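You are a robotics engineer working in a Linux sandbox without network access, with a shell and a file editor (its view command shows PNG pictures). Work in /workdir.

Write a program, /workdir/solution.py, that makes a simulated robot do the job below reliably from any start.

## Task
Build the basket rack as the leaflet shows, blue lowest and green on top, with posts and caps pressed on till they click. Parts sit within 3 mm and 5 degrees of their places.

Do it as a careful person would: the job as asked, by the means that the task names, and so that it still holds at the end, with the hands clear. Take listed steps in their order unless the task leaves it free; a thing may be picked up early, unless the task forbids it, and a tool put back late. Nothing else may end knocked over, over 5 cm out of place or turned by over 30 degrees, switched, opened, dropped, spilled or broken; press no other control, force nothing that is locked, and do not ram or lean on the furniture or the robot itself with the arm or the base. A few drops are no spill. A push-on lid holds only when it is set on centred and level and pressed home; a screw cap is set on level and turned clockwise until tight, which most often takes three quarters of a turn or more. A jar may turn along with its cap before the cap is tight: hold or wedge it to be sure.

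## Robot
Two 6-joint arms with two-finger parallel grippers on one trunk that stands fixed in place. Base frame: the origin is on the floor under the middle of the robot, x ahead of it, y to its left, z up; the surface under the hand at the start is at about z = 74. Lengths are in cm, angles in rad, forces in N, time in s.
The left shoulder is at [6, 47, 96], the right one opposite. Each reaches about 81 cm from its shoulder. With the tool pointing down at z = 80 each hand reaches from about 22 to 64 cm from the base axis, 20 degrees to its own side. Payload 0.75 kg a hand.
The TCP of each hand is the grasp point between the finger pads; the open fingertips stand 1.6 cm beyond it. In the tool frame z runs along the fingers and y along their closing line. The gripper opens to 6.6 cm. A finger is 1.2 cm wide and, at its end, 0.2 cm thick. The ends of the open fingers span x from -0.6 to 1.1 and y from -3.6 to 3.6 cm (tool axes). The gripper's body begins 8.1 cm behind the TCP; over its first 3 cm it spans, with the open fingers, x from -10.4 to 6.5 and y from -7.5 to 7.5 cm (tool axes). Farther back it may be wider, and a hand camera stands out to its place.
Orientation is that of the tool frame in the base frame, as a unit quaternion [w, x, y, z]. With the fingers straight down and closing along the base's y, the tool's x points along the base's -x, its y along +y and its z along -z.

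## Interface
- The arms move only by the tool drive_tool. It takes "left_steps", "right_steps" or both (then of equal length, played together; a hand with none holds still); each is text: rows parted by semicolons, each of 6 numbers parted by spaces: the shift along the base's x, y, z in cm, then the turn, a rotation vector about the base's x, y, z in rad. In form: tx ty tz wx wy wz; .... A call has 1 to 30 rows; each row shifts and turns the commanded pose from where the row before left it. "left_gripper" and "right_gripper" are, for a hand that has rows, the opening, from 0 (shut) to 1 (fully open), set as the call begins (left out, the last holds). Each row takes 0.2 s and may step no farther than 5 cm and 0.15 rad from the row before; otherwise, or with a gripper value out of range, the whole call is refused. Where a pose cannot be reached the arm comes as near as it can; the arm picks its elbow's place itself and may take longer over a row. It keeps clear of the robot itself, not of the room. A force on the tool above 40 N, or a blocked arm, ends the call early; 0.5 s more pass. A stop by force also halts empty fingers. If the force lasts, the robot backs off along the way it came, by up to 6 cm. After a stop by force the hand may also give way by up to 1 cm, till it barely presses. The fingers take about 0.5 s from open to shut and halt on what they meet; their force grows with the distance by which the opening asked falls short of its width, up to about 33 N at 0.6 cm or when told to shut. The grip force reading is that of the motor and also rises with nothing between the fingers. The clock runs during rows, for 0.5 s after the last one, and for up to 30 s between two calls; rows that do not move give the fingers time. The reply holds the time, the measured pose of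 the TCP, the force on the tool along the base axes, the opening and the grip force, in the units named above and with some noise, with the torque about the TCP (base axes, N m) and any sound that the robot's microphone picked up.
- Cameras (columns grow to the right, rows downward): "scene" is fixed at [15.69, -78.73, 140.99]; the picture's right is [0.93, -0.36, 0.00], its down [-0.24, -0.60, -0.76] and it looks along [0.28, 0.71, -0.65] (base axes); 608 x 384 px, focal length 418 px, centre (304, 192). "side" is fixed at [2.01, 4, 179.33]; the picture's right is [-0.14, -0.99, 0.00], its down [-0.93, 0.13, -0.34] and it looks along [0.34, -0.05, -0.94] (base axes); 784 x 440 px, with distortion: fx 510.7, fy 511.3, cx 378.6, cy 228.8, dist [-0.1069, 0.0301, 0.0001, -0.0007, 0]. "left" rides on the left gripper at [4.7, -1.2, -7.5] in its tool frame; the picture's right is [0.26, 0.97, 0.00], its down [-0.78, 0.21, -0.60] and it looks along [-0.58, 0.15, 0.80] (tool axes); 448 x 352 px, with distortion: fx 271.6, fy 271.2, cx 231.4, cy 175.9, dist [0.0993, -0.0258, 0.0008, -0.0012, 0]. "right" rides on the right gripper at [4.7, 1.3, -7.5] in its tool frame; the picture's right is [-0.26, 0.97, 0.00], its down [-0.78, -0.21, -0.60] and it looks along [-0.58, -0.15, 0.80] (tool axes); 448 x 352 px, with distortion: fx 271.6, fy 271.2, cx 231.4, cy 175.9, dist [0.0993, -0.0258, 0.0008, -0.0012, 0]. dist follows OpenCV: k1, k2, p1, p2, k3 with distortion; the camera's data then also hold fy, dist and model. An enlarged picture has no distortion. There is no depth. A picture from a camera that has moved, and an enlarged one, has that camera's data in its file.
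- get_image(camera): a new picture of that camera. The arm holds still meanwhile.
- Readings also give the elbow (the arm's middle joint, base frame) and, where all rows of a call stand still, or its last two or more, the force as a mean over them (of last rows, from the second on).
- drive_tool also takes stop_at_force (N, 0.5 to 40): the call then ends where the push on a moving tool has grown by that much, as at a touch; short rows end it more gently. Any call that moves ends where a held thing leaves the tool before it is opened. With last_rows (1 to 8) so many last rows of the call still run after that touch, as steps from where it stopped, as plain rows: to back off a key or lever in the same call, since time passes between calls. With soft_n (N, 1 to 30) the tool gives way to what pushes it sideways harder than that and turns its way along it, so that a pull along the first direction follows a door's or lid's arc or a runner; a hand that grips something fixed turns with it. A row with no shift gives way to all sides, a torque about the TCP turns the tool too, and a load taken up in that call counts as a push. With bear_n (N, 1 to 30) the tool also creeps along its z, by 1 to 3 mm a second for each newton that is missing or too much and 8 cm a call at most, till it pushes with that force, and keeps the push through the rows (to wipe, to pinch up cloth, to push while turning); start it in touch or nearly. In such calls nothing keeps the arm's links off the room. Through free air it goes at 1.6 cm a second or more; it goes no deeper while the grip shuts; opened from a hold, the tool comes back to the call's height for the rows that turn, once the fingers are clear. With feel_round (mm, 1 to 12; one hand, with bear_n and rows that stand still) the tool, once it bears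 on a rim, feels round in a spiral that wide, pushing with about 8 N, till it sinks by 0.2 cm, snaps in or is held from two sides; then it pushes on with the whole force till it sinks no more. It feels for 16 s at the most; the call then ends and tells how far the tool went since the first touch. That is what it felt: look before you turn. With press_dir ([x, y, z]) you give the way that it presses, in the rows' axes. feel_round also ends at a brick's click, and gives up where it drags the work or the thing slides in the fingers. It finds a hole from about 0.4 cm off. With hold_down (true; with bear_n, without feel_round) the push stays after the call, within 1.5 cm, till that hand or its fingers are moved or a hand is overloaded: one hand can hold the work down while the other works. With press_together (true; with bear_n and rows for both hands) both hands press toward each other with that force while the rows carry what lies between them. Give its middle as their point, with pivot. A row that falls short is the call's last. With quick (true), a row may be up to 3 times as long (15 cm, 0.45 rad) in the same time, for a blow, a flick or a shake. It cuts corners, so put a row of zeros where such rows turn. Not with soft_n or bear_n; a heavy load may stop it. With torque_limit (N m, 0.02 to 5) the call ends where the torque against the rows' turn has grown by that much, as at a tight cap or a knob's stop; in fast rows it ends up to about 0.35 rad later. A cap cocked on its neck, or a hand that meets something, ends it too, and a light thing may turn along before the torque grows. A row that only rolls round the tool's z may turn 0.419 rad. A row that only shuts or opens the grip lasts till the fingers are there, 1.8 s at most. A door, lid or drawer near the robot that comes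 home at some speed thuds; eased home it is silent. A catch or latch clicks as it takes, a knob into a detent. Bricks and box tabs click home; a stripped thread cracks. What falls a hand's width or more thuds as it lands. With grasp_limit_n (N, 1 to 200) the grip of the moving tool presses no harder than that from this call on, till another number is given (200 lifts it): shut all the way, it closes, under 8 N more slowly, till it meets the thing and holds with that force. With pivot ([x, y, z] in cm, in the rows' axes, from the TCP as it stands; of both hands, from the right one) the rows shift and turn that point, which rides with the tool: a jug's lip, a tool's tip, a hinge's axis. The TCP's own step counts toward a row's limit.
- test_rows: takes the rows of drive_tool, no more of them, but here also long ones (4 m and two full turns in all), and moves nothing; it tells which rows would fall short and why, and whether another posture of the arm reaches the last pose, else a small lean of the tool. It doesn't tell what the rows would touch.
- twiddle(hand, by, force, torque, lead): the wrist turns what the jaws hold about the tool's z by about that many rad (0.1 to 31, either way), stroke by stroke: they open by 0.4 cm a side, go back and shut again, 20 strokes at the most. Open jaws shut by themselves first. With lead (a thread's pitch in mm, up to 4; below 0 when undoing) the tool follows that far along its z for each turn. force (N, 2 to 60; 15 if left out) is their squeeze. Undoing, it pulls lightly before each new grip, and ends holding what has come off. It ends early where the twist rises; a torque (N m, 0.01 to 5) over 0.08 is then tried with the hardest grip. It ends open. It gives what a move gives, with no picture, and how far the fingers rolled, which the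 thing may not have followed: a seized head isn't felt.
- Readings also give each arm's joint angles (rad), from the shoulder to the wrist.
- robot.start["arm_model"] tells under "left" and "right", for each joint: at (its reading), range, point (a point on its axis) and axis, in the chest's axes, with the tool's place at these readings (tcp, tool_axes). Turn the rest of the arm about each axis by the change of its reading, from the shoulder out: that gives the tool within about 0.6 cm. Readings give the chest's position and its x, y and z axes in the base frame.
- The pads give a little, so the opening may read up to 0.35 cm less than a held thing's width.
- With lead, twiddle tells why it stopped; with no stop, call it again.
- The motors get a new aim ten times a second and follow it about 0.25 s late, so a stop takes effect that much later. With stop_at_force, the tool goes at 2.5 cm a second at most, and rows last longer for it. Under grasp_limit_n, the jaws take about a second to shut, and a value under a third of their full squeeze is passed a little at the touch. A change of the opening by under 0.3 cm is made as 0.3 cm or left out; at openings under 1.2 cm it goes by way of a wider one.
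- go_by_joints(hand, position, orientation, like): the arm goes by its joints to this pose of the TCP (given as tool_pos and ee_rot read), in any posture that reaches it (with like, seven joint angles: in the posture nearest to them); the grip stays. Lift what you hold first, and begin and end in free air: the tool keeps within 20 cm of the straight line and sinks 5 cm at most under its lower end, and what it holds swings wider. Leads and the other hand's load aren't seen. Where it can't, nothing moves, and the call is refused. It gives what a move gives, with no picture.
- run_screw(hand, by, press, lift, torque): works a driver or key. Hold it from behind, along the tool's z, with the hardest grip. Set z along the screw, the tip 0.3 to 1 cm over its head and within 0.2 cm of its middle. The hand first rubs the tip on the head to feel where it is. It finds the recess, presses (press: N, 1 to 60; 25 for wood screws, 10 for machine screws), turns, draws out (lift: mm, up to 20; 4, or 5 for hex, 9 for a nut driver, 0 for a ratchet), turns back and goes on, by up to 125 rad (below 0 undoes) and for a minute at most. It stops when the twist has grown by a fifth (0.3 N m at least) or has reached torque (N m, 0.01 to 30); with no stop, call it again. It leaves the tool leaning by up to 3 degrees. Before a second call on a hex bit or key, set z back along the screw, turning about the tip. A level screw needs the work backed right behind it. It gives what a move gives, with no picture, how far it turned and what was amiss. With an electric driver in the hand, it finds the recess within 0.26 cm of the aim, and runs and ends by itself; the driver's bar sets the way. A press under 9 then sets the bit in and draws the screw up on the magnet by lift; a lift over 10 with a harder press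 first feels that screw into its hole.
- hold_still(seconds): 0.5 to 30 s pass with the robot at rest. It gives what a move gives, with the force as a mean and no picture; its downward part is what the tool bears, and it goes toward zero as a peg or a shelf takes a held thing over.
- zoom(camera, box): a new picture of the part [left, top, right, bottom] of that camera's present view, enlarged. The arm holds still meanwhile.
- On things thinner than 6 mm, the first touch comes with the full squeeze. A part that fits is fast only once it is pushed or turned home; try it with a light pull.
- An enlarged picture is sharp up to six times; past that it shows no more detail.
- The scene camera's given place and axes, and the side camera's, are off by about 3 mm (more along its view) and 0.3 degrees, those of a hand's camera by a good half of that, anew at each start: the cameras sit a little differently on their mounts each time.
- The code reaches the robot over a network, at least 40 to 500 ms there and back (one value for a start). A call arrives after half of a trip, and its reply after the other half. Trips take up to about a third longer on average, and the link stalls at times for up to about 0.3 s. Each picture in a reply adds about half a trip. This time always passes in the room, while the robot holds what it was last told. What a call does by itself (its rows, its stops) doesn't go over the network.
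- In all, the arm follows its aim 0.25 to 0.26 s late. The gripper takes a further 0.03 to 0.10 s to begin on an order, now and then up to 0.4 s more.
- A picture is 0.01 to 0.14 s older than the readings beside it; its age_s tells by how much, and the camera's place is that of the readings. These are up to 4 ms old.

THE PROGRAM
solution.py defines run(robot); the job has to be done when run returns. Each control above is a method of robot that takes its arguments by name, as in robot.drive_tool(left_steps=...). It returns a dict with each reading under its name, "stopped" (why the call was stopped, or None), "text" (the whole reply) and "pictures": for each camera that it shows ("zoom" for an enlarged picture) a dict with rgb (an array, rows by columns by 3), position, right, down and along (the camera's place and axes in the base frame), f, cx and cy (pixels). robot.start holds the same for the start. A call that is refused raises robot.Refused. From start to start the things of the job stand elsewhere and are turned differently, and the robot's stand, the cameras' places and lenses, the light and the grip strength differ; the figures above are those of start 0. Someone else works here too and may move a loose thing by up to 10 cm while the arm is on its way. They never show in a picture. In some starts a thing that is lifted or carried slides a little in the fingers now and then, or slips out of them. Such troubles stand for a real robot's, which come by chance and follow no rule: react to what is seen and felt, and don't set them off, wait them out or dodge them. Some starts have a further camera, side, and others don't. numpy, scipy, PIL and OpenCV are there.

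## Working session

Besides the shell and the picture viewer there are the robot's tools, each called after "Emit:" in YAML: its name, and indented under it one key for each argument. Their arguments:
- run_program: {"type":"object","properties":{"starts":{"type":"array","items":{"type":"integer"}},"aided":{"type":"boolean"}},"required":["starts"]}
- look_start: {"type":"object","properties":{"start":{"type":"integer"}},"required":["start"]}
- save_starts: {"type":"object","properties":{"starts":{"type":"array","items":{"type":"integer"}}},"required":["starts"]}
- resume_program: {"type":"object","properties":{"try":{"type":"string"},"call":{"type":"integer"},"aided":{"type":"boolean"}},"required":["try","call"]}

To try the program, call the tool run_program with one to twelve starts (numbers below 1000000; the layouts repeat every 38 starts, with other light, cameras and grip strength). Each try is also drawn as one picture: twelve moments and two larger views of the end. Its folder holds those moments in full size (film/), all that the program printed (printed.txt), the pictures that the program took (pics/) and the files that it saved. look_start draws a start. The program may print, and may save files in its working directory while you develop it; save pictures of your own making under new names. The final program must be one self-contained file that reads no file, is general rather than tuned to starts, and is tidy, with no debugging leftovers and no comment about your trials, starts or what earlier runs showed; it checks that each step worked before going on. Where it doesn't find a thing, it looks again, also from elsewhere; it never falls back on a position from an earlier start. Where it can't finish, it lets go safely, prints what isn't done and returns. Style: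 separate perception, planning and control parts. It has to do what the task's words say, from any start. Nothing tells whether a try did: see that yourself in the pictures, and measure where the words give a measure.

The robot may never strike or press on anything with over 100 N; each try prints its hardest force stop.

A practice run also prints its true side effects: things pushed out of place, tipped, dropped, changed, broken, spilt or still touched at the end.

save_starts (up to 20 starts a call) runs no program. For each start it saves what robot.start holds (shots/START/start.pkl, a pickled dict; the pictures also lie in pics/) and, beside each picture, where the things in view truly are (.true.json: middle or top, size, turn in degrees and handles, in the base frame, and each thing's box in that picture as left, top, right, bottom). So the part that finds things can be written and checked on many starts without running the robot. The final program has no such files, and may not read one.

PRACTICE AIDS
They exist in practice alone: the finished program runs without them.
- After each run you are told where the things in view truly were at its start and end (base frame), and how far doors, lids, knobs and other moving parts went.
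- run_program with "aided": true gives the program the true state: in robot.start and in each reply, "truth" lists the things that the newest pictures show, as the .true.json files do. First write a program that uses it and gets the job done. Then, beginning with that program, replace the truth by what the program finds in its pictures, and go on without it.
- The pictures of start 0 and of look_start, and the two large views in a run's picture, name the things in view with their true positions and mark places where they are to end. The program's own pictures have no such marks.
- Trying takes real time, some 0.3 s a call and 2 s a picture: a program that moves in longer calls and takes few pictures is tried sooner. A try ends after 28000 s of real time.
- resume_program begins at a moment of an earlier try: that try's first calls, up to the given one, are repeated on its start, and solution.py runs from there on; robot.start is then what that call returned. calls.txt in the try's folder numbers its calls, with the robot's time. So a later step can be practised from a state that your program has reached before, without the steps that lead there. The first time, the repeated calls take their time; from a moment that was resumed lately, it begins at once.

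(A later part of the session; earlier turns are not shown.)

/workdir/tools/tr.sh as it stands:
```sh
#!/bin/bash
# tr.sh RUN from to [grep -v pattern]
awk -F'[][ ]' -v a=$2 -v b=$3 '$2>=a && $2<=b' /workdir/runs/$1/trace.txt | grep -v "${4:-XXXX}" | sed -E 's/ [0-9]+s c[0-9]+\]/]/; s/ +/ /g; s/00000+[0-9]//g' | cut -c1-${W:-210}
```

```bash
cd /workdir; W=200 tools/tr.sh 019_start85 640 810 "views_of\|watch True\|strays \[\]" | head -170
```

```text
[640] PRINT Not found: white post
[640] set_base
[640] make_room
[640] pick T[0.1 left w0.3 sk0.0 <blue(36.6,3.3,76.9) 0.0 p[42. 9. 77.] z[ 0. 0. -1.] q[-0.8 0.8 1.3 0. 1. 0.5] o2.1> -> <0 0.0 p[41. 7. 77.] z[ 0. 0. -1.] q[-0.9 0.8 1.2 0. 1.1 0.5] o2.1>]
[641] REPLY None ['stops so far: 1, the hardest at 43 N']
[642] REPLY None ['stops so far: 1, the hardest at 43 N']
[645] check_on blue(36.5,3.4,76.9)
[650] REPLY None ['stops so far: 1, the hardest at 43 N']
[651] REPLY None ['stops so far: 1, the hardest at 43 N']
[651] nudge [-3.9 0.2 -5.1 5.9 10.1 2.2] F0 [-6. 6. 3.]
[652] REPLY None ['stops so far: 1, the hardest at 43 N']
[652] nudge [-0.2 -0.1 -4.4 -3.6 1.5 2. ] F0 [ 4. -5. -4.]
[653] REPLY None ['stops so far: 1, the hardest at 43 N']
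[653] nudge [-0.6 -0.6 0.5 -0.9 -4.4 1.9] F0 [ 3. -3. -4.]
[654] REPLY None ['stops so far: 1, the hardest at 43 N']
[654] grip 0.27
[655] REPLY None ['stops so far: 1, the hardest at 43 N']
[655] set_down <0 0.0 p[41. 7. 77.] z[ 0. 0. -1.] q[-0.9 0.8 1.2 0. 1.1 0.5] o2.1>
[656] REPLY None ['stops so far: 1, the hardest at 43 N']
[661] REPLY None ['stops so far: 1, the hardest at 43 N']
[661] lower 0.10
[662] REPLY None ['stops so far: 1, the hardest at 43 N']
[662] grip 2.07
[663] REPLY None ['stops so far: 1, the hardest at 43 N']
[666] check_on blue(35.0,2.8,76.9)
[666] mount
[666] make_room
[666] set_aside cap(22.6,0.6,75.2)
[666] pick T[1.5 right w2.1 sk0.0 <cap(22.6,0.6,75.2) 1.5 p[22. 1. 76.] z[ 0. 0. -1.] q[ 1.2 0.8 1.4 0. 1. -2. ] o3.9> -> <0 0.0 p[ 39. -19. 76.] z[ 0. 0. -1.] q[ 0.7 0.6 1.7 0. 0.8 -0.1] o3.9>]
[667] REPLY None ['stops so far: 1, the hardest at 43 N']
[668] REPLY None ['stops so far: 1, the hardest at 43 N']
[671] check_on cap(22.5,0.5,75.2)
[676] REPLY None ['stops so far: 1, the hardest at 43 N']
[677] REPLY None ['stops so far: 1, the hardest at 43 N']
[677] nudge [ 0.1 -1.1 -0.2 -5.2 0.8 -1.1] F0 [-3. -9. 2.]
[678] REPLY None ['stops so far: 1, the hardest at 43 N']
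[678] grip 1.95
[679] REPLY None ['stops so far: 1, the hardest at 43 N']
[679] set_down <0 0.0 p[ 39. -19. 76.] z[ 0. 0. -1.] q[ 0.7 0.6 1.7 0. 0.8 -0.1] o3.9>
[680] REPLY None ['stops so far: 1, the hardest at 43 N']
[685] REPLY None ['stops so far: 1, the hardest at 43 N']
[686] REPLY None ['stops so far: 1, the hardest at 43 N']
[686] nudge [ 0.4 -0.4 0.1 3.2 -2.7 1.7] F0 [-5. -4. 3.]
[686] lower 0.01
[687] REPLY None ['stops so far: 1, the hardest at 43 N']
[687] grip 3.84
[688] REPLY None ['stops so far: 1, the hardest at 43 N']
[691] check_on cap(39.0,-19.1,75.2)
[691] pick T[1.1 right w2.1 sk0.0 <post(36.7,-34.0,75.0) 0.3 p[ 37. -35. 76.] z[ 0. 0.5 -0.9] q[ 0.1 0.4 2.3 1. 0.6 -2.3] o3.9> -> <0 0.6 p[43. -7. 83.] z[-0.5 0.7 -0.5] q[0.5 1. 1.1 1.1 1.5 1.1] o3.9
[692] REPLY None ['stops so far: 1, the hardest at 43 N']
[695] check_on post(36.7,-34.0,75.0)
[700] REPLY None ['stops so far: 1, the hardest at 43 N']
[701] REPLY None ['stops so far: 1, the hardest at 43 N']
[701] nudge [ 0.7 1.4 -0.2 -4.3 -0.1 3.2] F0 [-4. -1. 4.]
[702] REPLY None ['stops so far: 1, the hardest at 43 N']
[702] nudge [-1.1 0.6 -0.4 6.7 0.4 -1.3] F0 [1. 1. 2.]
[703] REPLY None ['stops so far: 1, the hardest at 43 N']
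[703] grip 1.95
[704] REPLY None ['stops so far: 1, the hardest at 43 N']
[704] seat_held <0 0.6 p[43. -7. 83.] z[-0.5 0.7 -0.5] q[0.5 1. 1.1 1.1 1.5 1.1] o3.9> [-9.4 -6.4 4.5]
[705] REPLY None ['stops so far: 1, the hardest at 43 N']
[706] REPLY None ['stops so far: 1, the hardest at 43 N']
[709] fit_held [0.99 0.94] scene:1.00/52 right:0.98/90 side:0.99/72 slid [ 0.4 1.6 -0.3 2.2 0.9 4.5] rack [-0.1 -1.2 0.1 1.6]
[709] seated_tool err mm/mrad [ 1.5 -0.1 31.4 5.5 -5.2 -0.2]
[710] REPLY None ['stops so far: 1, the hardest at 43 N']
[711] REPLY None ['stops so far: 1, the hardest at 43 N']
[711] nudge [0.3 0.2 0.6 4.2 0.3 0.1] F0 [-9. -6. 2.]
[714] fit_held [1.00 0.96] scene:1.00/50 right:1.00/90 side:1.00/72 slid [ 0. 0. -0.1 -0.4 0.3 -0.8] rack [ 0.3 0. -0.3 -0.1]
[714] seated_tool err mm/mrad [ 0.3 -0.4 16.6 5.5 -0.8 -1.6]
[715] REPLY None ['stops so far: 1, the hardest at 43 N']
[715] nudge [ 0.6 -0.1 0.9 -0.5 -0.1 -1.8] F0 [-8. -5. 3.]
[716] REPLY None ['stops so far: 1, the hardest at 43 N']
[716] nudge [ 1.2 1. 3.8 1.5 -2.9 -1.2] F0 [-9. -6. 5.]
[717] REPLY None ['stops so far: 1, the hardest at 43 N']
[717] nudge [ 0.2 0.2 -1.1 0.5 -3.3 -1.3] F0 [1. 0. 2.]
[717] lower -0.11
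[718] REPLY None ['stops so far: 1, the hardest at 43 N']
[718] nudge [ 0.9 0.6 1.7 -1.6 -5.3 -3.3] F0 [-8. -6. 4.]
[719] REPLY None ['stops so far: 1, the hardest at 43 N']
[719] nudge [ 1.1 1. 1.6 1.9 -8.8 1.5] F0 [-5. -4. 4.]
[720] REPLY None ['stops so far: 1, the hardest at 43 N']
[720] nudge [ 0.8 0.9 1.6 4.7 -2.7 -1.3] F0 [1. 1. 4.]
[720] lower 0.16
[721] REPLY None ['stops so far: 1, the hardest at 43 N']
[721] nudge [-0. -0.3 0.9 6.8 2. -1.2] F6 [3. 2. 7.]
[722] REPLY None ['stops so far: 1, the hardest at 43 N']
[722] nudge [-0.1 -0.5 1. 5.9 6.5 -0.3] F10 [-6. -3. 12.]
[723] REPLY None ['stops so far: 1, the hardest at 43 N']
[723] nudge [-0.1 -0. 0.2 4.5 8.4 -0.7] F14 [-4. -3. 16.]
[724] REPLY None ['heard: snap', 'stops so far: 1, the hardest at 43 N']
[724] nudge [ 0.2 -0. -0.1 2.4 7.7 -4.2] F18 [ 4. 0. 19.]
[725] REPLY None ['stops so far: 1, the hardest at 43 N']
[725] nudge [ 0. -0. -0.1 0.8 1.9 -1.9] F0 [4. 0. 5.]
[725] press clicks 1
[726] REPLY None ['stops so far: 1, the hardest at 43 N']
[726] grip 3.96
[727] REPLY None ['stops so far: 1, the hardest at 43 N']
[727] mount
[727] pick T[1.6 left w2.1 sk0.0 <post(37.3,18.9,75.1) 0.8 p[38. 19. 76.] z[ 0.6 -0. -0.8] q[-1. 0.6 2.1 1.5 0.6 -2.4] o3.9> -> <0 0.2 p[41. 14. 82.] z[-0.3 -0.7 -0.6] q[-0.5 0.7 1.7 -1.1 1.1 -1. ] o3
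[728] REPLY None ['stops so far: 1, the hardest at 43 N']
[729] REPLY None ['stops so far: 1, the hardest at 43 N']
[732] check_on post(37.1,18.8,75.1)
[737] REPLY None ['stops so far: 1, the hardest at 43 N']
[738] REPLY None ['stops so far: 1, the hardest at 43 N']
[738] nudge [-4.1 5.5 -2. 8.8 9.6 3.8] F0 [-8. 8. 12.]
[739] REPLY None ['stops so far: 1, the hardest at 43 N']
[739] nudge [-2.6 2.9 -2.2 4. 4.8 3.1] F0 [-9. 9. 13.]
[740] REPLY None ['stops so far: 1, the hardest at 43 N']
[740] nudge [ 0.3 -0.8 -2. 4.3 3. -0.5] F0 [-7. 6. 8.]
[741] REPLY None ['stops so far: 1, the hardest at 43 N']
[741] grip 1.95
[742] REPLY None ['stops so far: 1, the hardest at 43 N']
[742] seat_held <0 0.2 p[41. 14. 82.] z[-0.3 -0.7 -0.6] q[-0.5 0.7 1.7 -1.1 1.1 -1. ] o3.9> [ 9.4 -6.4 4.5]
[743] REPLY None ['stops so far: 1, the hardest at 43 N']
[744] REPLY None ['stops so far: 1, the hardest at 43 N']
[747] fit_held [0.97 0.71] scene:0.98/48 left:0.96/97 slid [ -1.7 -1.6 1.4 0.6 -71. 1. ] rack [ 15.2 -4.2 -0.5 -119.7]
[747] seated_tool err mm/mrad [-21.4 5. 56.8 11.8 -51.7 11.7]
[748] REPLY None ['stops so far: 1, the hardest at 43 N']
[749] REPLY None ['stops so far: 1, the hardest at 43 N']
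[749] nudge [ 0.7 0.8 -0.8 -4.3 4.9 -1.5] F0 [-8. 3. 2.]
[750] REPLY None ['stops so far: 1, the hardest at 43 N']
[750] nudge [-0.1 0.8 -3. 1.6 5.9 4.1] F0 [ 7. -3. -3.]
[751] REPLY None ['stops so far: 1, the hardest at 43 N']
[751] nudge [ 0.4 0.2 -1.9 1.5 5.4 5.3] F0 [-0. 1. -4.]
[752] REPLY None ['stops so far: 1, the hardest at 43 N']
[752] nudge [ 0.1 -0.3 -0.7 1.6 -0.3 0.9] F0 [ 1. 0. -4.]
[755] fit_held [0.97 0.88] scene:1.00/55 left:0.96/97 slid [-0. -0. 0.1 2. -7.8 2.9] rack [ 10.1 -7.3 0.1 -130.2]
[755] SETBACK in seated_tool the post or the rack has shifted too far
[755] PRINT Setback: the post or the rack has shifted too far
[755] free_hands
[756] REPLY None ['stops so far: 1, the hardest at 43 N']
[757] REPLY None ['stops so far: 1, the hardest at 43 N']
[758] REPLY None ['stops so far: 1, the hardest at 43 N']
[759] REPLY None ['stops so far: 1, the hardest at 43 N']
[760] REPLY None ['stops so far: 1, the hardest at 43 N']
[760] set_down <post(42.8,11.5,90.1) 0.8 p[38. 19. 76.] z[ 0.6 -0. -0.8] q[-1. 0.6 2.1 1.5 0.6 -2.4] o3.9>
[761] REPLY None ['stops so far: 1, the hardest at 43 N']
[762] REPLY None ['stops so far: 1, the hardest at 43 N']
[762] nudge [-0.3 0.1 -2.6 1.5 -0.6 0.7] F0 [ 0. -2. 2.]
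[762] lower -0.26
[763] REPLY None ['stops so far: 1, the hardest at 43 N']
[763] nudge [-0.9 0.5 -4. -0.8 5.1 2.7] F0 [-1. -1. 3.]
[763] lower -0.40
[764] REPLY None ['stops so far: 1, the hardest at 43 N']
[764] nudge [-0.2 0.7 -3.8 1.6 6.3 3.3] F0 [-3. 3. 3.]
[764] lower -0.38
[765] REPLY None ['stops so far: 1, the hardest at 43 N']
[765] nudge [-1.9 -0.1 -3.5 2.7 7.7 4. ] F0 [-2. 4. 4.]
[765] lower -0.35
[766] REPLY None ['stops so far: 1, the hardest at 43 N']
[766] nudge [-0.6 -0.9 -1.2 3.7 1.7 -1.1] F0 [-4. 5. 7.]
[766] lower -0.12
[767] REPLY None ['stops so far: 1, the hardest at 43 N']
[767] grip 3.84
[768] REPLY None ['stops so far: 1, the hardest at 43 N']
[771] check_on post(37.4,18.9,75.1)
[771] take_stock
[772] REPLY None ['stops so far: 1, the hardest at 43 N']
[776] REPLY None ['stops so far: 1, the hardest at 43 N']
[779] refit cap(49.5,13.4,75.2) [0.63 52]
[779] refit post(32.4,11.6,82.7) [0.11 66]
[779] strays [post(45.1,10.0,82.7)]
[780] REPLY None ['stops so far: 1, the hardest at 43 N']
[783] mount
[783] make_room
[783] set_aside post(45.1,9.9,82.7)
[783] pick T[2.3 left w2.1 sk0.0 <post(45.1,9.9,82.7) 0.3 p[45. 10. 84.] z[ 0.7 0.3 -0.6] q[-1.1 0.8 1.4 1. 1.2 -2. ] o3.9> -> <1 0.4 p[32. 32. 76.] z[ 0.3 0.6 -0.8] q[-0.9 0.5 2.2 0.8 0.9 0.5] o3.9>]
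[784] REPLY None ['stops so far: 1, the hardest at 43 N']
[786] check_on post(45.0,9.9,82.7)
[791] REPLY None ['stops so far: 1, the hardest at 43 N']
```

View /workdir/runs/019_start85/fit0213.jpg

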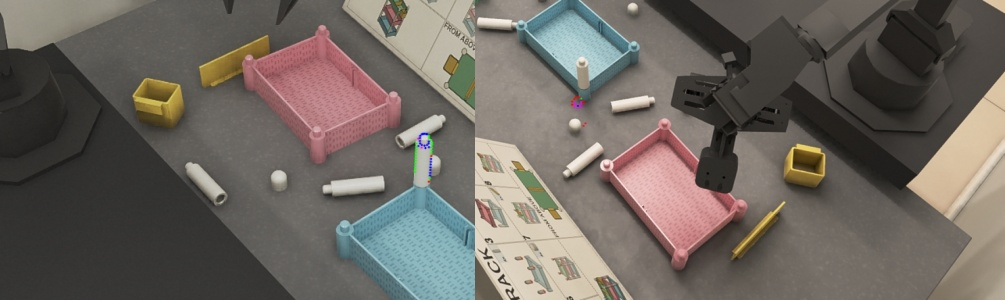

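```bash
cd /workdir; cat src/d4_track.py; cat src/c1_parts.py
```

```text
# =============================================================================
# Perception: keeping track of the parts
# =============================================================================

DOUBTFUL, BORNE_OUT = 0.4, 0.55     # shares of a body's outline that the pictures show
HEAD_START = 0.12                   # by so much another fit has to beat the expected one


class Rack:
    """The parts built so far, each with its seat in the blue basket's frame."""

    def __init__(self, pose):
        self.pose, self.seats = pose, {}

    def add(self, body, seat):
        self.seats[body] = seat
        self.move(self.pose)

    def move(self, pose):
        self.pose = pose
        for body, seat in self.seats.items():
            body.set_pose(pose @ seat)

    def vacant(self, seats):
        return [seat for seat in seats if not any(np.allclose(seat, taken) for taken in self.seats.values())]

    def farthest(self, seats):
        return max(seats, key=lambda seat: (self.pose @ seat)[0, 3])

    def stage(self):
        """The number of the first of the leaflet's steps that isn't done."""
        return next((k for k, step in enumerate(STEPS) if self.vacant(step[2])), len(STEPS))

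    def top_tier(self):
        """The highest basket and what stands or hangs on it."""
        bodies = list(self.seats)
        return bodies[max((k for k, body in enumerate(bodies) if body.kind == "basket"), default=0):]

    def loosen(self):
        """Lets the whole rack be fitted anew; gives its placement."""
        level = frame((*self.pose[:2, 3], TABLE)) @ turn_z(heading(self.pose[:3, 0]))
        placement = Placement.near(level, (0.5, 0.5, 0.08, 0, 0, 0.05))
        for body, seat in self.seats.items():
            body.placement = placement.then(Placement.fixed(seat))
        return placement


def slackened(views, firm=None):
    """The views, each but that of the firm camera free to be off by a little."""
    views = [view.frozen() for view in views]
    for view in views:
        if view.name != firm:
            view.placement = Placement.near(view.pose, [0.1] * 3 + [0.001] * 3)
    return views


def fit_with_rack(views, body, placements, rack, scene, firm=None):
    """Fits a part and the top of the rack together, from the best of some placements of the part.

    Gives the support for each of the two.
    """
    rack_pose, tier, fits = rack.pose, rack.top_tier(), []
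    for body.placement in placements:
        rack.move(rack_pose)
        placement = rack.loosen()
        sightings = adjust(slackened(views, firm), [body, *tier], scene, (12, 6, 3, 2))
        fits.append((agreement([s for s in sightings if s.body is body]) - HEAD_START * bool(fits), body.pose,
                     placement.pose(), support(sightings, body)[0], support(sightings, tier[0])[0]))
        if fits[-1][3] > 0.8:
            break
    _, pose, fitted, part_share, rack_share = max(fits, key=lambda fit: fit[0])
    body.set_pose(pose)
    rack.move(fitted if rack_share > DOUBTFUL else rack_pose)
    return part_share, rack_share


def held_placements(body, tool):
    """Ways in which a part may sit between the fingers: as it is thought to, then slid or swivelled."""
    pads = tool @ frame(FINGER_END - 0.8 * UP)
    spread = (0.25, 0.1, 0.25, 0.012, 0.02 if body.kind == "cap" else 0.06, 0.012)
    slips = [frame(0.7 * way) for way in (0 * UP, UP, X_AXIS, -X_AXIS, -UP)]
    if body.kind != "cap":
        slips += [turn_y(swivel) for swivel in (0.2, -0.2, 0.45, -0.45)]
    return [Placement.near(pads @ slip @ inverse(pads) @ body.pose, spread, pads) for slip in slips]


def refit_resting(views, body, scene, firm=None):
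    """Fits a resting body anew, either way round, if the views bear it out; gives its support."""
    before, fits = body.pose, []
    for alike in look_alikes(body):
        body.placement = lying_freely(alike, 0.5)
        sightings = adjust(slackened(views, firm), [body], scene, (12, 6, 3, 2))
        fits.append((agreement(sightings) - HEAD_START * bool(fits), body.pose, *support(sightings, body)))
    _, pose, share, count = max(fits, key=lambda fit: fit[0])
    body.set_pose(pose if share > BORNE_OUT else before)
    return share, count


def vanished(views, bodies, scene):
    """The bodies whose edges the views should show and don't."""
    found = collections.defaultdict(list)
    for sighting in observe(views, bodies, scene, 3):
        found[sighting.body].extend(sighting.found[sighting.outline])
    return [body for body, edges in found.items() if len(edges) >= 10 and np.mean(edges) < 0.33]


def find_rack(views, rack, loose):
    """Fits the rack anew, also where it has been moved some way; tells whether it shows."""
    tier, before = rack.top_tier(), rack.pose
    basket = tier[0]

    def guesses():
        yield before
        for view in views:
            level = TABLE + rack.seats[basket][2, 3]
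            for body in Finder(view, loose).find([(basket.kind, basket.colour)], level):
                yield body.pose @ turn_z(math.pi * (body.pose[:3, 0] @ before[:3, 0] < 0))

    for guess in guesses():
        rack.move(guess)
        placement = rack.loosen()
        if support(adjust(slackened(views), tier, [*loose, *rack.seats], (14, 7, 3, 2)), basket)[0] > BORNE_OUT:
            rack.move(placement.pose())
            return True
    rack.move(before)
    return False


def find_strays(views, rack, scene, phantoms):
    """Parts that the scene lacks: in the next vacant seats, or in any rest on the table or in a basket."""
    found = []
    for kind, colour, seats in STEPS[rack.stage():][:1]:
        for body in (Body(kind, colour, rack.pose @ seat) for seat in rack.vacant(seats)):
            if (kind, colour) in missing_from(scene + found) and refit_resting(views, body, scene)[0] > 0.7:
                found.append(body)
    floors = [body.pose[2, 3] + FLOOR for body in scene if body.kind == "basket" and body.pose[2, 3] > TABLE + 1]
    for view, level in itertools.product(views, (TABLE, *floors)):
        for body in Finder(view, scene + found).find(missing_from(scene + found), level, any_rest=True):
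            known = scene + found
            rise = floor_under(body, known) - level
            if (abs(rise) < 1 and (body.kind, body.colour) in missing_from(known)
                    and sum(overlap(body, phantom) for phantom in phantoms) < 2):
                body.set_pose(shifted(body.pose, rise * UP))
                body, _ = best_fitting(look_alikes(body), views, known, (10, 5, 2))
                if refit_resting(views, body, known)[0] > BORNE_OUT:
                    found.append(body)
    return found


def floor_under(body, scene):
    """The height of the table, or of the floor of the basket that a body is in."""
    return max([TABLE] + [other.pose[2, 3] + FLOOR for other in scene if other.kind == "basket" and (
        np.abs(apply(inverse(other.pose), body.middle) - 4 * UP) < (9.4, 6.4, 4)).all()])


TABLE = 74.0
WORK_AREA = np.array([[17.0, -68.0], [80.0, 62.0]])
CORNERS = np.array([(9.4, 6.4), (9.4, -6.4), (-9.4, -6.4), (-9.4, 6.4)])
BASKET_HEIGHT = 4.5
FLOOR = 0.4
POST_LENGTH = 7.0
POST_RADIUS = 1.05
PEG_LENGTH = 1.2


def inside_work_area(points):
    return np.all((points[..., :2] > WORK_AREA[0]) & (points[..., :2] < WORK_AREA[1]), axis=-1)


def pegged_column(x, y, height, radius):
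    return [(x, y, 0, height, radius, radius), (x, y, height, height + 1.03, 0.6, 0.6),
            (x, y, height + 1.03, height + PEG_LENGTH, 0.6, 0.44)]


def basket_shape():
    """Origin under the middle, x along the long walls."""
    blocks, cones = [block((-9.5, 9.5), (-6.5, 6.5), (0.02, FLOOR))], []
    for s in (-1, 1):
        blocks.append(block((s * 9.27, s * 9.55), (-6.4, 6.4), (0, 4.45)))
        blocks.append(block((-9.4, 9.4), (s * 6.27, s * 6.55), (0, 4.45)))
    for (x, y), (sx, sy) in zip(CORNERS, np.sign(CORNERS)):
        blocks.append(block((sx * 0.2, sx * 0.5), (sy * 5.76, y), (0.1, 3.8)))
        cones += pegged_column(x, y, BASKET_HEIGHT, 1.1)
    return Shape(blocks, cones)


def cup_shape():
    """Origin under the middle, the hook toward +y."""
    blocks = [block((-2.55, 2.55), ys, (0, 4.95)) for ys in ((-2.53, -2.28), (1.58, 1.83))]
    blocks += [block((s * 2.53, s * 2.78), (-2.28, 1.58), (0, 4.95)) for s in (-1, 1)]
    blocks += [block((-2.6, 2.6), (-2.35, 1.65), (0.02, 0.25)),
               block((-2, 2), (1.7, 2.58), (4.7, 4.96)), block((-2, 2), (2.29, 2.58), (3.25, 4.7))]
    return Shape(blocks, [(x, y, 0, 4.95, 0.3, 0.3) for x in (-2.47, 2.47) for y in (-2.22, 1.52)])


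SHAPES = {
    "basket": basket_shape(),
    "cup": cup_shape(),
    "post": Shape(cones=pegged_column(0, 0, POST_LENGTH, POST_RADIUS)),
    "cap": Shape(cones=[(0, 0, 0, 1.65, 1.05, 1.05)], domes=[(0, 0, 1.65, 2.43, 1.05)]),
    "divider": Shape([block((-6.15, 6.15), (-0.15, 0.15), (0, 3.97)),
                      block((-4.9, 4.9), (-0.8, 0.8), (0, 0.22))]),
}


KIT = {("basket", "blue"): 1, ("basket", "pink"): 1, ("basket", "green"): 1, ("cup", "yellow"): 2,
       ("divider", "yellow"): 1, ("post", "white"): 8, ("cap", "white"): 4}


def resting(kind, turn):
    """Pose of a part so turned that it rests on z = 0 with its middle over the origin."""
    shape, pose = SHAPES[kind], frame(axes=rotation(turn))
    return shifted(pose, -np.r_[apply(pose, shape.middle)[:2], apply(pose, shape.vertices)[:, 2].min()])


QUARTER = math.pi / 2
# The ways a part can rest, the usual one first, each with the yaw after which it looks the same.
RESTS = {kind: [(resting(kind, turn), period * math.pi) for turn, period in ways] for kind, ways in {
    "basket": [((0, 0, 0), 1)],
    "post": [((0, QUARTER, 0), 2), ((0, 0, 0), 0)],
    "cap": [((0, 0, 0), 0), ((0, QUARTER, 0), 2)],
    "divider": [((0, 0, 0), 1), ((QUARTER + 0.17, 0, 0), 2)],
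    "cup": [((0, 0, 0), 2), ((QUARTER, 0, 0), 2), ((0.22 - QUARTER, 0, 0), 2), ((0, QUARTER, 0), 2),
            ((0, -QUARTER, 0), 2), ((0, math.pi, 0), 2)],
}.items()}


def finger_shape(opening, margin=0.0):
    """Both fingers in the tool frame, grown by a margin."""
    gap, m = opening / 2, margin
    return Shape([taper(((-0.25 - m, 0.75 + m), (s * (gap - m), s * (gap + 0.2 + m)), 1.6 + m),
                        ((-2.8 - m, 2.5 + m), (s * (gap + 0.7 - m), s * (gap + 3.3 + m)), -5.2))
                  for s in (-1, 1)])


HAND = Shape([block((-2.2, 3.2), (-7.6, 7.6), (-10.3, -7.3)), block((3.2, 6.7), (-2.9, 2.9), (-10.0, -6.7)),
              block((-4.0, 1.8), (-2.4, 2.4), (-13.5, -10.3)), block((-11.7, -2.2), (-2.4, 2.4), (-14.0, -8.6))],
             [(0, 0, -23.0, -13.5, 3.5, 3.5)])
ARM_LINK = Shape(cones=[(0, 0, -3.0, 33.0, 4.2, 4.2)])
PEDESTAL = Shape(cones=[(0, 0, -14.0, -4.0, 10.5, 10.5), (0, 0, -4.0, 4.0, 7.0, 7.0)])
PLATFORM = Shape([block((-30.0, 17.8), (-61.0, 61.0), (60.0, 83.5))])     # on which the arms stand


def arm_solids(model, q):
    """Shapes and poses of an arm's parts, without the fingers."""
    base, links = model.base(), model.links(q)
    return [(HAND, base @ links[6]), (ARM_LINK, base @ links[2]),
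            (ARM_LINK, base @ links[1] @ turn_y(0.1)), (PEDESTAL, base @ links[0])]


TIER = BASKET_HEIGHT + POST_LENGTH


def corner_seats(height):
    return [frame((x, y, height)) for x, y in CORNERS]


# The leaflet's steps: kind, colour and seats in the blue basket's frame.
STEPS = [
    ("basket", "blue", [np.eye(4)]),
    ("post", "white", corner_seats(BASKET_HEIGHT)),
    ("basket", "pink", [frame((0, 0, TIER))]),
    ("post", "white", corner_seats(TIER + BASKET_HEIGHT)),
    ("basket", "green", [frame((0, 0, 2 * TIER))]),
    ("cap", "white", corner_seats(2 * TIER + BASKET_HEIGHT)),
    ("divider", "yellow", [frame((0, 0, 2 * TIER + FLOOR)) @ turn_z(QUARTER)]),
    ("cup", "yellow", [frame((s * 11.43, 0, 2 * TIER - 0.28)) @ turn_z(s * QUARTER) for s in (-1, 1)]),
]
```

```bash
cd /workdir; cat src/f0_control.py; cat exp/trouble.py
```

```text
# =============================================================================
# Control
# =============================================================================

COMPLIANCE = np.array([4.0, 3.6, 3.2, 8.0, 5.5, 45.0]) * 1e-3      # rad per N m
LEAST_REVERSAL = np.array([0.8, 5.0, 1.5, 2.0, 2.0, 3.0]) * 1e-3   # not worth turning a joint back for
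ERROR_WEIGHTS = np.array([1, 1, 0.5, 6, 6, 6])
CONTACT_FORCE = 22.0    # N; more than the joints' friction feigns


class Setback(Exception):
    """A step didn't go as planned."""


class Arm:
    """Moves one arm along paths of true joint angles, allowing for its sag and friction."""

    def __init__(self, robot, side):
        self.robot, self.side = robot, side
        self.model = ArmModel(side, robot.start)
        self.clicks = 0                                 # parts heard clicking home, less those heard coming off
        self.bias = np.array([0, 0, 0.005, 0, 0, 0])    # by how much the joints sag less than reckoned
        self.note(robot.start)
        self.guess_aim()

    def note(self, reply):
        def reading(name):
            return np.asarray(reply[f"{self.side}_{name}"], float)
        q = self.model.from_readings(reading("joint angles"))
        rest = reading("tool_pos") - self.model.tool(q)[:3, 3]
        self.read_q = q + np.clip(np.linalg.pinv(self.model.jacobian(q)[:3]) @ rest, -1e-3, 1e-3)
        self.opening = float(reading("opening"))
        self.force = reading("mean force" if f"{self.side}_mean force" in reply else "force")
        self.clicks += sum(line.count("snap") + line.count("click") - line.count("pop")
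                           for line in reply["text"].splitlines() if line.startswith("heard"))
        self.reply = reply

    @property
    def q(self):
        return self.read_q + self.model.offsets(self.read_q)

    @property
    def tool(self):
        return self.model.true_tool(self.q)

    def sag(self, q):
        """How far the joints give under the arm's weight and the tool's downward push."""
        return COMPLIANCE * (self.model.gravity(q) + self.push / 100 * self.model.jacobian(q)[2]) - self.bias

    def friction(self, q):
        """How far an aim has to be ahead of its joint to move it."""
        return 1e-3 * (np.array([2.0, 10.0, 3.0, 2.0, 4.5, 3.0])
                       + np.array([0, 1.3, 1.3, 0, 0, 0]) * np.abs(self.model.gravity(q)))

    def guess_aim(self):
        """Takes the commanded pose to be what holds the arm where it is, without friction."""
        self.push = 0.0
        self.lead = np.zeros(6)         # how far each motor's aim is ahead of its joint, sag apart
        self.aim = self.model.tool(self.read_q - self.sag(self.read_q))

    def call(self, control, **arguments):
        try:
            self.note(getattr(self.robot, control)(**arguments))
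        except self.robot.Refused as refusal:
            self.guess_aim()
            raise Setback(f"the {self.side} arm refused: {refusal}") from None
        if self.reply["stopped"] or "out of reach" in self.reply["text"]:
            self.guess_aim()
            raise Setback(f"the {self.side} arm was stopped: {self.reply['stopped'] or 'out of reach'}")
        aim = self.model.joints(self.aim, self.read_q)
        if aim is not None:
            self.lead = aim + self.sag(self.read_q) - self.read_q

    def reset_aim(self):
        """Learns the commanded pose anew by giving one outright; in free air only."""
        self.guess_aim()
        turn = rotation_vector(self.aim[:3, :3])
        quaternion = np.r_[math.cos(norm(turn) / 2), math.sin(norm(turn) / 2) * unit(turn)]
        self.call("go_by_joints", hand=self.side, position=self.aim[:3, 3].tolist(),
                  orientation=quaternion.tolist())

    def send(self, aims, opening=None, **options):
        """Plays the tool poses as rows."""
        if opening is not None:
            options[f"{self.side}_gripper"] = opening / FULL_OPENING
        for first in range(0, len(aims), 30):
            rows = []
            for aim in aims[first:first + 30]:
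                row = np.round(difference(aim, self.aim), 5)
                self.aim = nudged(self.aim, row)
                rows.append(" ".join(f"{value:.5f}" for value in row))
            self.call("drive_tool", **{f"{self.side}_steps": "; ".join(rows)}, **options)

    def follow(self, path, pace=1.0, rest=0, opening=None, **options):
        """Moves through the true joint angles of a path, at a share of the top speed."""
        q, lead, aims = self.read_q, self.lead, []
        start = q - self.sag(q) + lead
        self.push = 0.0
        for waypoint in path:
            goal = waypoint - self.model.offsets(waypoint)
            travel = goal - q
            lead = np.where(np.abs(travel) > 1e-3, np.sign(travel) * self.friction(goal), lead)
            end = goal - self.sag(goal) + lead
            aims += self.rows_between(start, end, pace)
            q, start = goal, end
        self.send(aims + aims[-1:] * rest, opening, **options)

    def rows_between(self, start, end, pace):
        for count in itertools.count(1):
            poses = [self.model.tool(start + (end - start) * k / count) for k in range(count + 1)]
            steps = np.array([difference(b, a) for a, b in zip(poses, poses[1:])])
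            if max(norm(steps[:, :3], axis=1).max() / 4.8, norm(steps[:, 3:], axis=1).max() / 0.145) <= pace:
                return poses[1:]

    def nudge(self, pose, push=0.0, reserve=0.006):
        """One correction toward a true pose close by, bearing down with so many newtons.

        A joint that sticks is urged on by no more than the reserve.
        """
        jacobian = self.model.jacobian(self.q) * ERROR_WEIGHTS[:, None]
        error = difference(pose, self.tool) * ERROR_WEIGHTS
        travel = np.linalg.solve(jacobian, error)
        friction = self.friction(self.read_q)
        moving = np.abs(travel) > np.where(travel * self.lead < 0, LEAST_REVERSAL, 7e-4)
        travel = np.linalg.lstsq(jacobian * moving, error, rcond=None)[0]
        way = np.sign(travel) * moving
        lead = np.where(moving, way * np.maximum(way * self.lead, 0.95 * friction), self.lead)
        if push:
            lead[1:3] = -np.sign(jacobian[2, 1:3]) * friction[1:3]
        start = self.read_q - self.sag(self.read_q) + self.lead
        self.push = push
        end = (self.read_q - self.sag(self.read_q) + travel
               + np.clip(lead, -friction - reserve, friction + reserve))
        aims = self.rows_between(start, end, 0.25)
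        self.send(aims + aims[-1:] * 2)

    def settle(self, pose, tolerance=0.1, rounds=4):
        """In free air, corrects the aim until the readings put the tool at the true pose."""
        for _ in range(rounds):
            if norm(difference(pose, self.tool) * ERROR_WEIGHTS) < tolerance:
                break
            before = self.read_q
            self.nudge(pose, reserve=0.015)
            if norm(self.force) > CONTACT_FORCE:
                break
            travel = self.read_q - before
            surplus = 0.3 * (np.abs(travel) > 0.002) * (self.lead - np.sign(travel) * self.friction(before))
            self.bias, self.lead = self.bias + surplus, self.lead - surplus

    def lower(self, pose, step):
        """Comes down to a pose in steps, till it is there or meets something; gives the height left."""
        stalls = 0
        while True:
            height = self.tool[2, 3] - pose[2, 3]
            if height < 0.12 or stalls == 2:
                return height
            self.nudge(shifted(pose, max(height - step, 0) * UP))
            gained = height - self.tool[2, 3] + pose[2, 3]
            stalls = stalls + 1 if gained < 0.3 * min(step, height) else 0

    def press(self, limit):
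        """Bears down harder and harder till a click is heard or the force is at the limit, then eases off."""
        pose, clicks, push = self.tool, self.clicks, min(limit, 6)
        for _ in range(math.ceil(limit / 4)):
            pose[2, 3] = self.tool[2, 3] - 0.1
            self.nudge(pose, push)
            if self.clicks > clicks:
                break
            push = max(push + min(4, 0.7 * (limit - norm(self.force))), 1)
        self.nudge(self.tool, 0.5, reserve=0)

    def grip(self, opening):
        self.send([self.aim], opening)

# ---- injected drops, to practise recovery
_T=dict(picks=0,plan=None,mode=None)
def _drop(s):
    a=s.holder; _T['mode']=None; s.held.set_pose(a.tool@s.hold); LOG('PRINT INJECT drop',_f(s.held))
    a.grip(min(a.opening+1.2,6.6)); a.call('hold_still',seconds=0.5); a.grip(0.0); a.guess_aim(); raise Setback('injected')
_pick0=Builder.pick
def _pick1(s,t):
    if _T['plan'] is None:
        g=np.random.default_rng(int(abs(np.sum(_D['start']['pictures']['scene']['position']))*100))
        _T['plan']={('cap',int(g.integers(1,5))):g.choice(['low','low','low','hover']),('cup',int(g.integers(1,3))):'low',('basket',int(g.integers(1,5))):'low',('post',int(g.integers(1,25))):'hover'}; LOG('PLAN',_T['plan']); _T['n']=collections.Counter()
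    _pick0(s,t); k=s.held.kind; _T['n'][k]+=1; _T['mode']=_T['plan'].get((k,_T['n'][k]))
    if _T['mode']=='low': _drop(s)
Builder.pick=_pick1
_travel0=Builder.travel
def _travel1(s,arm,q,opening=None):
    if arm is s.holder and _T['mode']=='mid' and q is not None:
        r=s.room_now(arm).route(arm.q,q,arm.opening,s.load(arm))
        if r: arm.follow([arm.q+(r[0]-arm.q)*0.4]); _drop(s)
    _travel0(s,arm,q,opening)
    if arm is s.holder and _T['mode']=='hover': _drop(s)
Builder.travel=_travel1
```

```bash
cd /workdir; W=200 tools/tr.sh 019_start51 630 660 "views_of\|strays \[\]" | head -50; echo ....; W=200 tools/tr.sh 019_start51 700 722 "views_of\|strays \[\]" | head -40; grep -n "out of reach" runs/019_start51/calls.txt | head -3
```

```text
[634] fit_held [0.98 0.98] right:0.97/86 side:1.00/56 slid [ -0.2 0.1 -0.1 0.9 -12.9 3.7] rack [ 0.1 0.3 -0.3 -3.4]
[634] seated_tool err mm/mrad [-1.5 0. 27.9 -0.7 10.6 -2.3]
[636] nudge [ 1. -0.1 1.1 2.7 -5.5 -6. ] F0 [-0. 1. 2.]
[637] nudge [ 1.2 0.4 -1.2 -0.8 1.9 0.9] F0 [-1. 1. 2.]
[638] nudge [ 1.4 -1.2 -0.5 1.4 -6.1 -8.9] F0 [1. 0. 2.]
[639] nudge [-0.3 -0.1 -2.5 3.4 0.1 3. ] F0 [0. 2. 2.]
[642] fit_held [0.97 0.99] right:0.95/86 side:1.00/57 slid [-0. 0. -0. -0.1 -1. -0.3] rack [ 0.2 -0.2 0. -0.2]
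[642] seated_tool err mm/mrad [ 0.1 -0.8 13.1 1.7 -0.2 2.9]
[643] nudge [ 0.6 -0.6 -1.8 -4.8 -2.1 -6.1] F0 [-0. -6. 0.]
[644] nudge [ 0.8 -0. -0.3 5.3 -4.6 -7.7] F0 [ 1. -1. 2.]
[645] nudge [-0.9 0.8 -2. -9.7 -5.5 4. ] F0 [ 1. 8. -4.]
[646] nudge [-0.6 0.3 -1.7 -6.8 -0.4 4.7] F0 [ 1. 9. -4.]
[647] nudge [ 0. -1.7 0.8 9.5 -0.3 -3.5] F0 [-0. -1. 4.]
[648] nudge [-0.2 -0. -2.5 -3.5 -1.5 -3.3] F0 [-2. -7. 2.]
[648] lower -0.25
[649] nudge [ 0.1 0.6 0.9 5. 1.6 -2.3] F0 [-0. -1. 4.]
[649] lower 0.09
[650] nudge [-0. 0.5 0.7 -0.9 -4.7 6.8] F6 [-1. -1. 9.]
[651] nudge [-0.1 0.2 0.8 1.4 -9.9 3.2] F10 [-0. -0. 14.]
[652] nudge [-0.3 0.1 0.7 0.7 -9.7 3.4] F14 [ 0. 1. 17.]
[653] REPLY None ["right hand out of reach, approached as far as the arm can: row 1 (row 1: the arm would meet the robot's body; short by 0.4 cm and 0.017 rad)"]
[653] SETBACK in nudge the right arm was stopped: out of reach
[653] PRINT Setback: the right arm was stopped: out of reach
[653] free_hands
[658] set_down <post(31.5,8.8,94.2) 0.7 p[ 43. -29. 76.] z[ 0.2 0.1 -1. ] q[ 0.5 0.5 2. 0. 0.4 -0.1] o3.9>
....
[703] fit_held [0.99 0.99] right:0.98/83 side:1.00/56 slid [ 0. -0. 0.1 -0.1 -0.3 -0.3] rack [ 0.1 -0.3 -0.1 0. ]
[703] seated_tool err mm/mrad [ 0.9 -0.3 18.1 -0.1 -0.3 -0.7]
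[704] nudge [ 0.8 1.1 2.2 7.5 -4.5 -2.7] F0 [-0. -5. 2.]
[705] nudge [-0.6 0.6 -1.6 1.7 -0.8 2.7] F0 [-0. 1. 2.]
[706] nudge [ 0.2 -0.6 -0.9 2.6 -6.4 -3.7] F0 [1. 0. 2.]
[707] nudge [-0.6 0.3 1.7 3. 3.5 4. ] F0 [-0. 1. 3.]
[708] nudge [ 0.3 -0.1 -3. -3.1 2.9 -1.7] F0 [-0. -1. 3.]
[708] lower -0.30
[709] nudge [ 0.3 0.2 0.9 -1.9 0.5 -0.4] F0 [-0. -1. 4.]
[709] lower 0.09
[710] nudge [-0. 0.4 0.8 3.8 -4. 3.9] F6 [-0. 1. 8.]
[711] nudge [ 0.1 0.3 1.1 1.8 -6.9 3.6] F10 [-0. -1. 13.]
[712] nudge [-0. 0.2 0.8 1.4 -6.9 3.5] F14 [ 0. -1. 17.]
[713] nudge [ 0.1 0.2 0.6 -1.5 -9.1 7.1] F18 [-0. 4. 20.]
[714] REPLY None ["right hand out of reach, approached as far as the arm can: row 1 (row 1: the arm would meet the robot's body; short by 0.5 cm and 0.017 rad)", 'heard: snap']
[714] SETBACK in nudge the right arm was stopped: out of reach
[715] grip 3.96
[716] REPLY None ["right hand out of reach, approached as far as the arm can: row 1 (row 1: the arm would meet the robot's body; short by 1.3 cm and 0.035 rad)"]
[716] SETBACK in seat_held the right arm was stopped: out of reach
[716] PRINT Setback: the right arm was stopped: out of reach
[716] free_hands
[721] take_stock
[722] watch True right [ 25.43 -7.19 105.97]
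```

```bash
cd /workdir; W=230 tools/tr.sh 019_start56 0 215 "views_of\|watch True\|strays \[\]" | head -50
```

```text
[42] take_stock
[51] refit post(70.6,-1.7,78.1) [0.25 72]
[79] refit cap(30.8,-29.4,75.2) [0.68 22]
[93] refit post(26.9,-35.6,75.0) [0.52 134]
[102] refit post(66.2,32.3,75.0) [0.49 120]
[107] refit post(76.7,-53.5,75.0) [0.42 136]
[144] strays [post(18.8,-81.8,75.0)]
[145] watch False right [ 20.87 -52.18 108.55]
[157] refit cap(30.8,-29.4,75.2) [0.64 58]
[157] refit post(17.9,-9.8,75.0) [0.33 18]
[171] refit post(26.7,-35.1,75.0) [0.61 119]
[185] refit post(76.8,-54.8,75.0) [0.39 132]
[193] PRINT Not found: white post
[193] survey 17 pink(51.8,33.5,76.8) green(59.4,-29.9,76.8) blue(49.2,6.5,76.8) cup(40.6,-32.1,76.5) post(64.4,-10.0,75.0) divider(35.0,-18.8,76.0) post(36.4,26.8,75.0) post(33.4,35.3,75.0) post(32.1,16.2,75.0) post(26.5,28.7,75.0
[193] set_base
[193] make_room
[193] set_aside cup(29.1,8.4,76.5)
[193] PLAN {('cap', 3): np.str_('low'), ('cup', 1): 'low', ('basket', 1): 'low', ('post', 8): 'hover'}
[193] pick T[0.2 left w0.2 sk0.0 <cup(29.1,8.4,76.5) 0.0 p[30. 11. 78.] z[ 0. 0. -1.] q[-1. 0.6 1.7 0. 0.8 -0.5] o2.05> -> <9 0.0 p[37. 48. 78.] z[ 0. 0. -1.] q[ 0. 0.3 2.2 -0. 0.6 0. ] o2.05>]
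[198] refit cup(29.1,8.4,76.5) [0.03 348]
[198] SETBACK in check_on the cup isn't where it was
[198] PRINT Setback: the cup isn't where it was
[198] free_hands
[202] take_stock
[206] refit cup(29.1,8.4,76.5) [0.10 218]
[206] strays [cup(27.0,2.7,76.5)]
```

```bash
cd /workdir; grep "survey 17" runs/019_start56/trace.txt; W=260 tools/tr.sh 019_start56 206 720 "views_of\|watch True\|strays \[\]\|nudge\|grip\|lower\|fit_held\|seated_tool\|REPLY\|check_on\|press\|set_down\|seat_held\|make_room\|mount" | cut -c1-110 | head -70; ls runs/019_start56 | head -50 | tr '\n' ' '
```

```text
[193 333s c34]    survey 17 pink(51.8,33.5,76.8) green(59.4,-29.9,76.8) blue(49.2,6.5,76.8) cup(40.6,-32.1,76.5) post(64.4,-10.0,75.0) divider(35.0,-18.8,76.0) post(36.4,26.8,75.0) post(33.4,35.3,75.0) post(32.1,16.2,75.0) post(26.5,28.7,75.0) cup(29.1,8.4,76.5) post(43.9,-45.3,75.0) cap(48.9,-8.8,75.2) cap(39.0,-12.2,75.2) cap(25.0,19.0,75.2) cap(30.8,-29.4,75.2) post(26.7,-35.1,75.0) site [33.  0.] 1.75
[206] refit cup(29.1,8.4,76.5) [0.10 218]
[206] strays [cup(27.0,2.7,76.5)]
[223] strays [post(29.0,-39.4,75.0)]
[227] set_base
[227] set_aside cup(27.0,2.8,76.5)
[227] pick T[0.4 left w5.5 sk0.0 <cup(27.0,2.8,76.5) 0.1 p[27. 3. 78.] z[-0.2 0.1 -1. ] q[-1.1 0.9 1.2 -0.1 1.
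[240] PRINT INJECT drop cup(26.9,2.8,83.4)
[243] SETBACK in set_aside injected
[243] PRINT Setback: injected
[243] free_hands
[247] take_stock
[251] refit cup(27.0,2.7,76.5) [0.04 195]
[251] strays [cup(31.1,1.0,76.5)]
[255] set_base
[255] set_aside cup(31.1,1.0,76.5)
[255] pick T[0.1 left w0.2 sk0.0 <cup(31.1,1.0,76.5) 0.1 p[31. 3. 78.] z[ 0. 0. -1.] q[-1.1 0.7 1.4 0. 1. -1.2
[280] pick T[0.5 left w0.3 sk0.0 <blue(49.2,6.5,76.8) 0.0 p[53. 15. 77.] z[ 0.2 -0.1 -1. ] q[-0.6 0.8 1.3 0.1 
[294] PRINT INJECT drop blue(49.3,6.5,83.7)
[297] PRINT Setback: injected
[297] free_hands
[301] take_stock
[305] set_base
[305] pick T[0.4 left w0.3 sk0.0 <blue(50.0,6.4,76.8) 0.0 p[54. 15. 77.] z[ 0.2 -0.1 -1. ] q[-0.6 0.9 1.2 0.1 
[329] set_aside post(32.0,16.3,75.0)
[329] pick T[3.2 left w2.1 sk0.0 <post(32.0,16.3,75.0) 0.2 p[33. 16. 76.] z[-0.2 0.2 -1. ] q[-0.8 0.7 1.6 -0. 
[352] pick T[1.7 right w2.1 sk0.0 <post(43.9,-45.3,75.0) 1.2 p[ 44. -45. 76.] z[ 0.1 -0.5 -0.9] q[ 0.3 0.6 2. 
[393] pick T[0.4 left w2.1 sk0.0 <post(50.8,17.2,75.0) 0.3 p[50. 17. 76.] z[ 0.6 0.3 -0.8] q[-0.8 0.9 1.4 0.9 
[425] set_aside post(29.0,-39.4,75.0)
[425] pick T[2.3 right w2.1 sk0.0 <post(29.0,-39.4,75.0) 0.9 p[ 30. -39. 76.] z[ 0. 0. -1.] q[0.3 0.3 2.5 0. 0
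[452] pick T[0.6 right w2.1 sk0.0 <post(46.3,-38.5,75.1) 0.5 p[ 46. -39. 76.] z[ 0.3 0.6 -0.8] q[-0.1 0.6 2.2 
[498] pick T[2.7 left w2.1 sk0.0 <post(33.4,35.3,75.0) 1.6 p[34. 35. 76.] z[-0.5 -0.1 -0.9] q[-0.3 0.6 2. -0.2
[535] pick T[0.1 left w0.3 sk0.0 <pink(51.8,33.6,76.8) 0.1 p[45. 37. 77.] z[ 0. 0. -1.] q[-0.2 0.5 1.9 -0. 0.7
[570] inspect pink(32.8,-0.5,88.4) [ 0. 0. 11.5]
[574] fit_seated [0.99 0.82] scene:1.00/75 right:0.97/177 left:1.00/96 side:0.99/144 slid [-0.7 -0.3 -0. 0.4 2
[574] set_aside post(64.4,-10.0,75.0)
[574] pick T[9.6 right w1.2 sk0.0 <post(64.4,-10.0,75.0) 2.4 p[62. -7. 76.] z[ 0.4 0.2 -0.9] q[ 0.6 1.2 0.7 -0
[599] pick T[2.5 right w2.1 sk0.0 <post(46.6,-38.4,75.0) 0.0 p[ 48. -38. 76.] z[-0.4 -0.2 -0.9] q[ 0.3 0.9 1.3
[612] PRINT INJECT drop post(41.0,-8.4,101.0)
[615] PRINT Setback: injected
[615] free_hands
[619] take_stock
[627] refit post(46.6,-38.4,75.0) [0.00 112]
[627] refit post(24.7,7.5,94.1) [0.00 0]
[627] refit post(37.3,9.9,94.1) [0.00 0]
[627] strays [post(40.8,-8.6,94.1)]
[631] set_aside post(40.9,-8.6,94.1)
[631] pick T[0.5 right w2.1 sk0.0 <post(40.9,-8.6,94.1) 0.2 p[40. -8. 95.] z[ 0.7 -0.4 -0.6] q[ 1.1 0.6 1.3 -0
[654] refit post(48.0,-40.0,75.0) [0.48 261]
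[654] PRINT Setback: the post isn't where it was
[654] free_hands
[658] take_stock
[666] pick T[0.7 right w2.1 sk0.0 <post(48.6,-40.2,75.0) 0.2 p[ 49. -41. 76.] z[ 0. 0.5 -0.9] q[-0.1 0.7 1.8 0
[699] pick T[1.9 left w2.1 sk0.0 <post(36.4,26.8,75.0) 1.8 p[37. 26. 76.] z[-0.3 0.6 -0.8] q[-0.7 0.9 1.4 0.2 
calls.txt film film.png fit0051.jpg fit0079.jpg fit0093.jpg fit0102.jpg fit0107.jpg fit0157.jpg fit0171.jpg fit0185.jpg fit0198.jpg fit0206.jpg fit0251.jpg fit0370.jpg fit0376.jpg fit0411.jpg fit0411.pkl fit0416.jpg fit0468.jpg fit0468.pkl fit0475.jpg fit0482.jpg fit0488.jpg fit0518.jpg fit0524.jpg fit0554.jpg fit0554.pkl fit0561.jpg fit0561.pkl fit0574.jpg fit0574.pkl fit0627.jpg fit0654.jpg fit0683.jpg fit0688.jpg fit0717.jpg fit0717.pkl fit0723.jpg fit0723.pkl fit0793.jpg fit0798.jpg fit0798.pkl fit0831.jpg fit0831.pkl fit0839.jpg fit0869.jpg fit0878.jpg fit0893.jpg fit0893.pkl 
```

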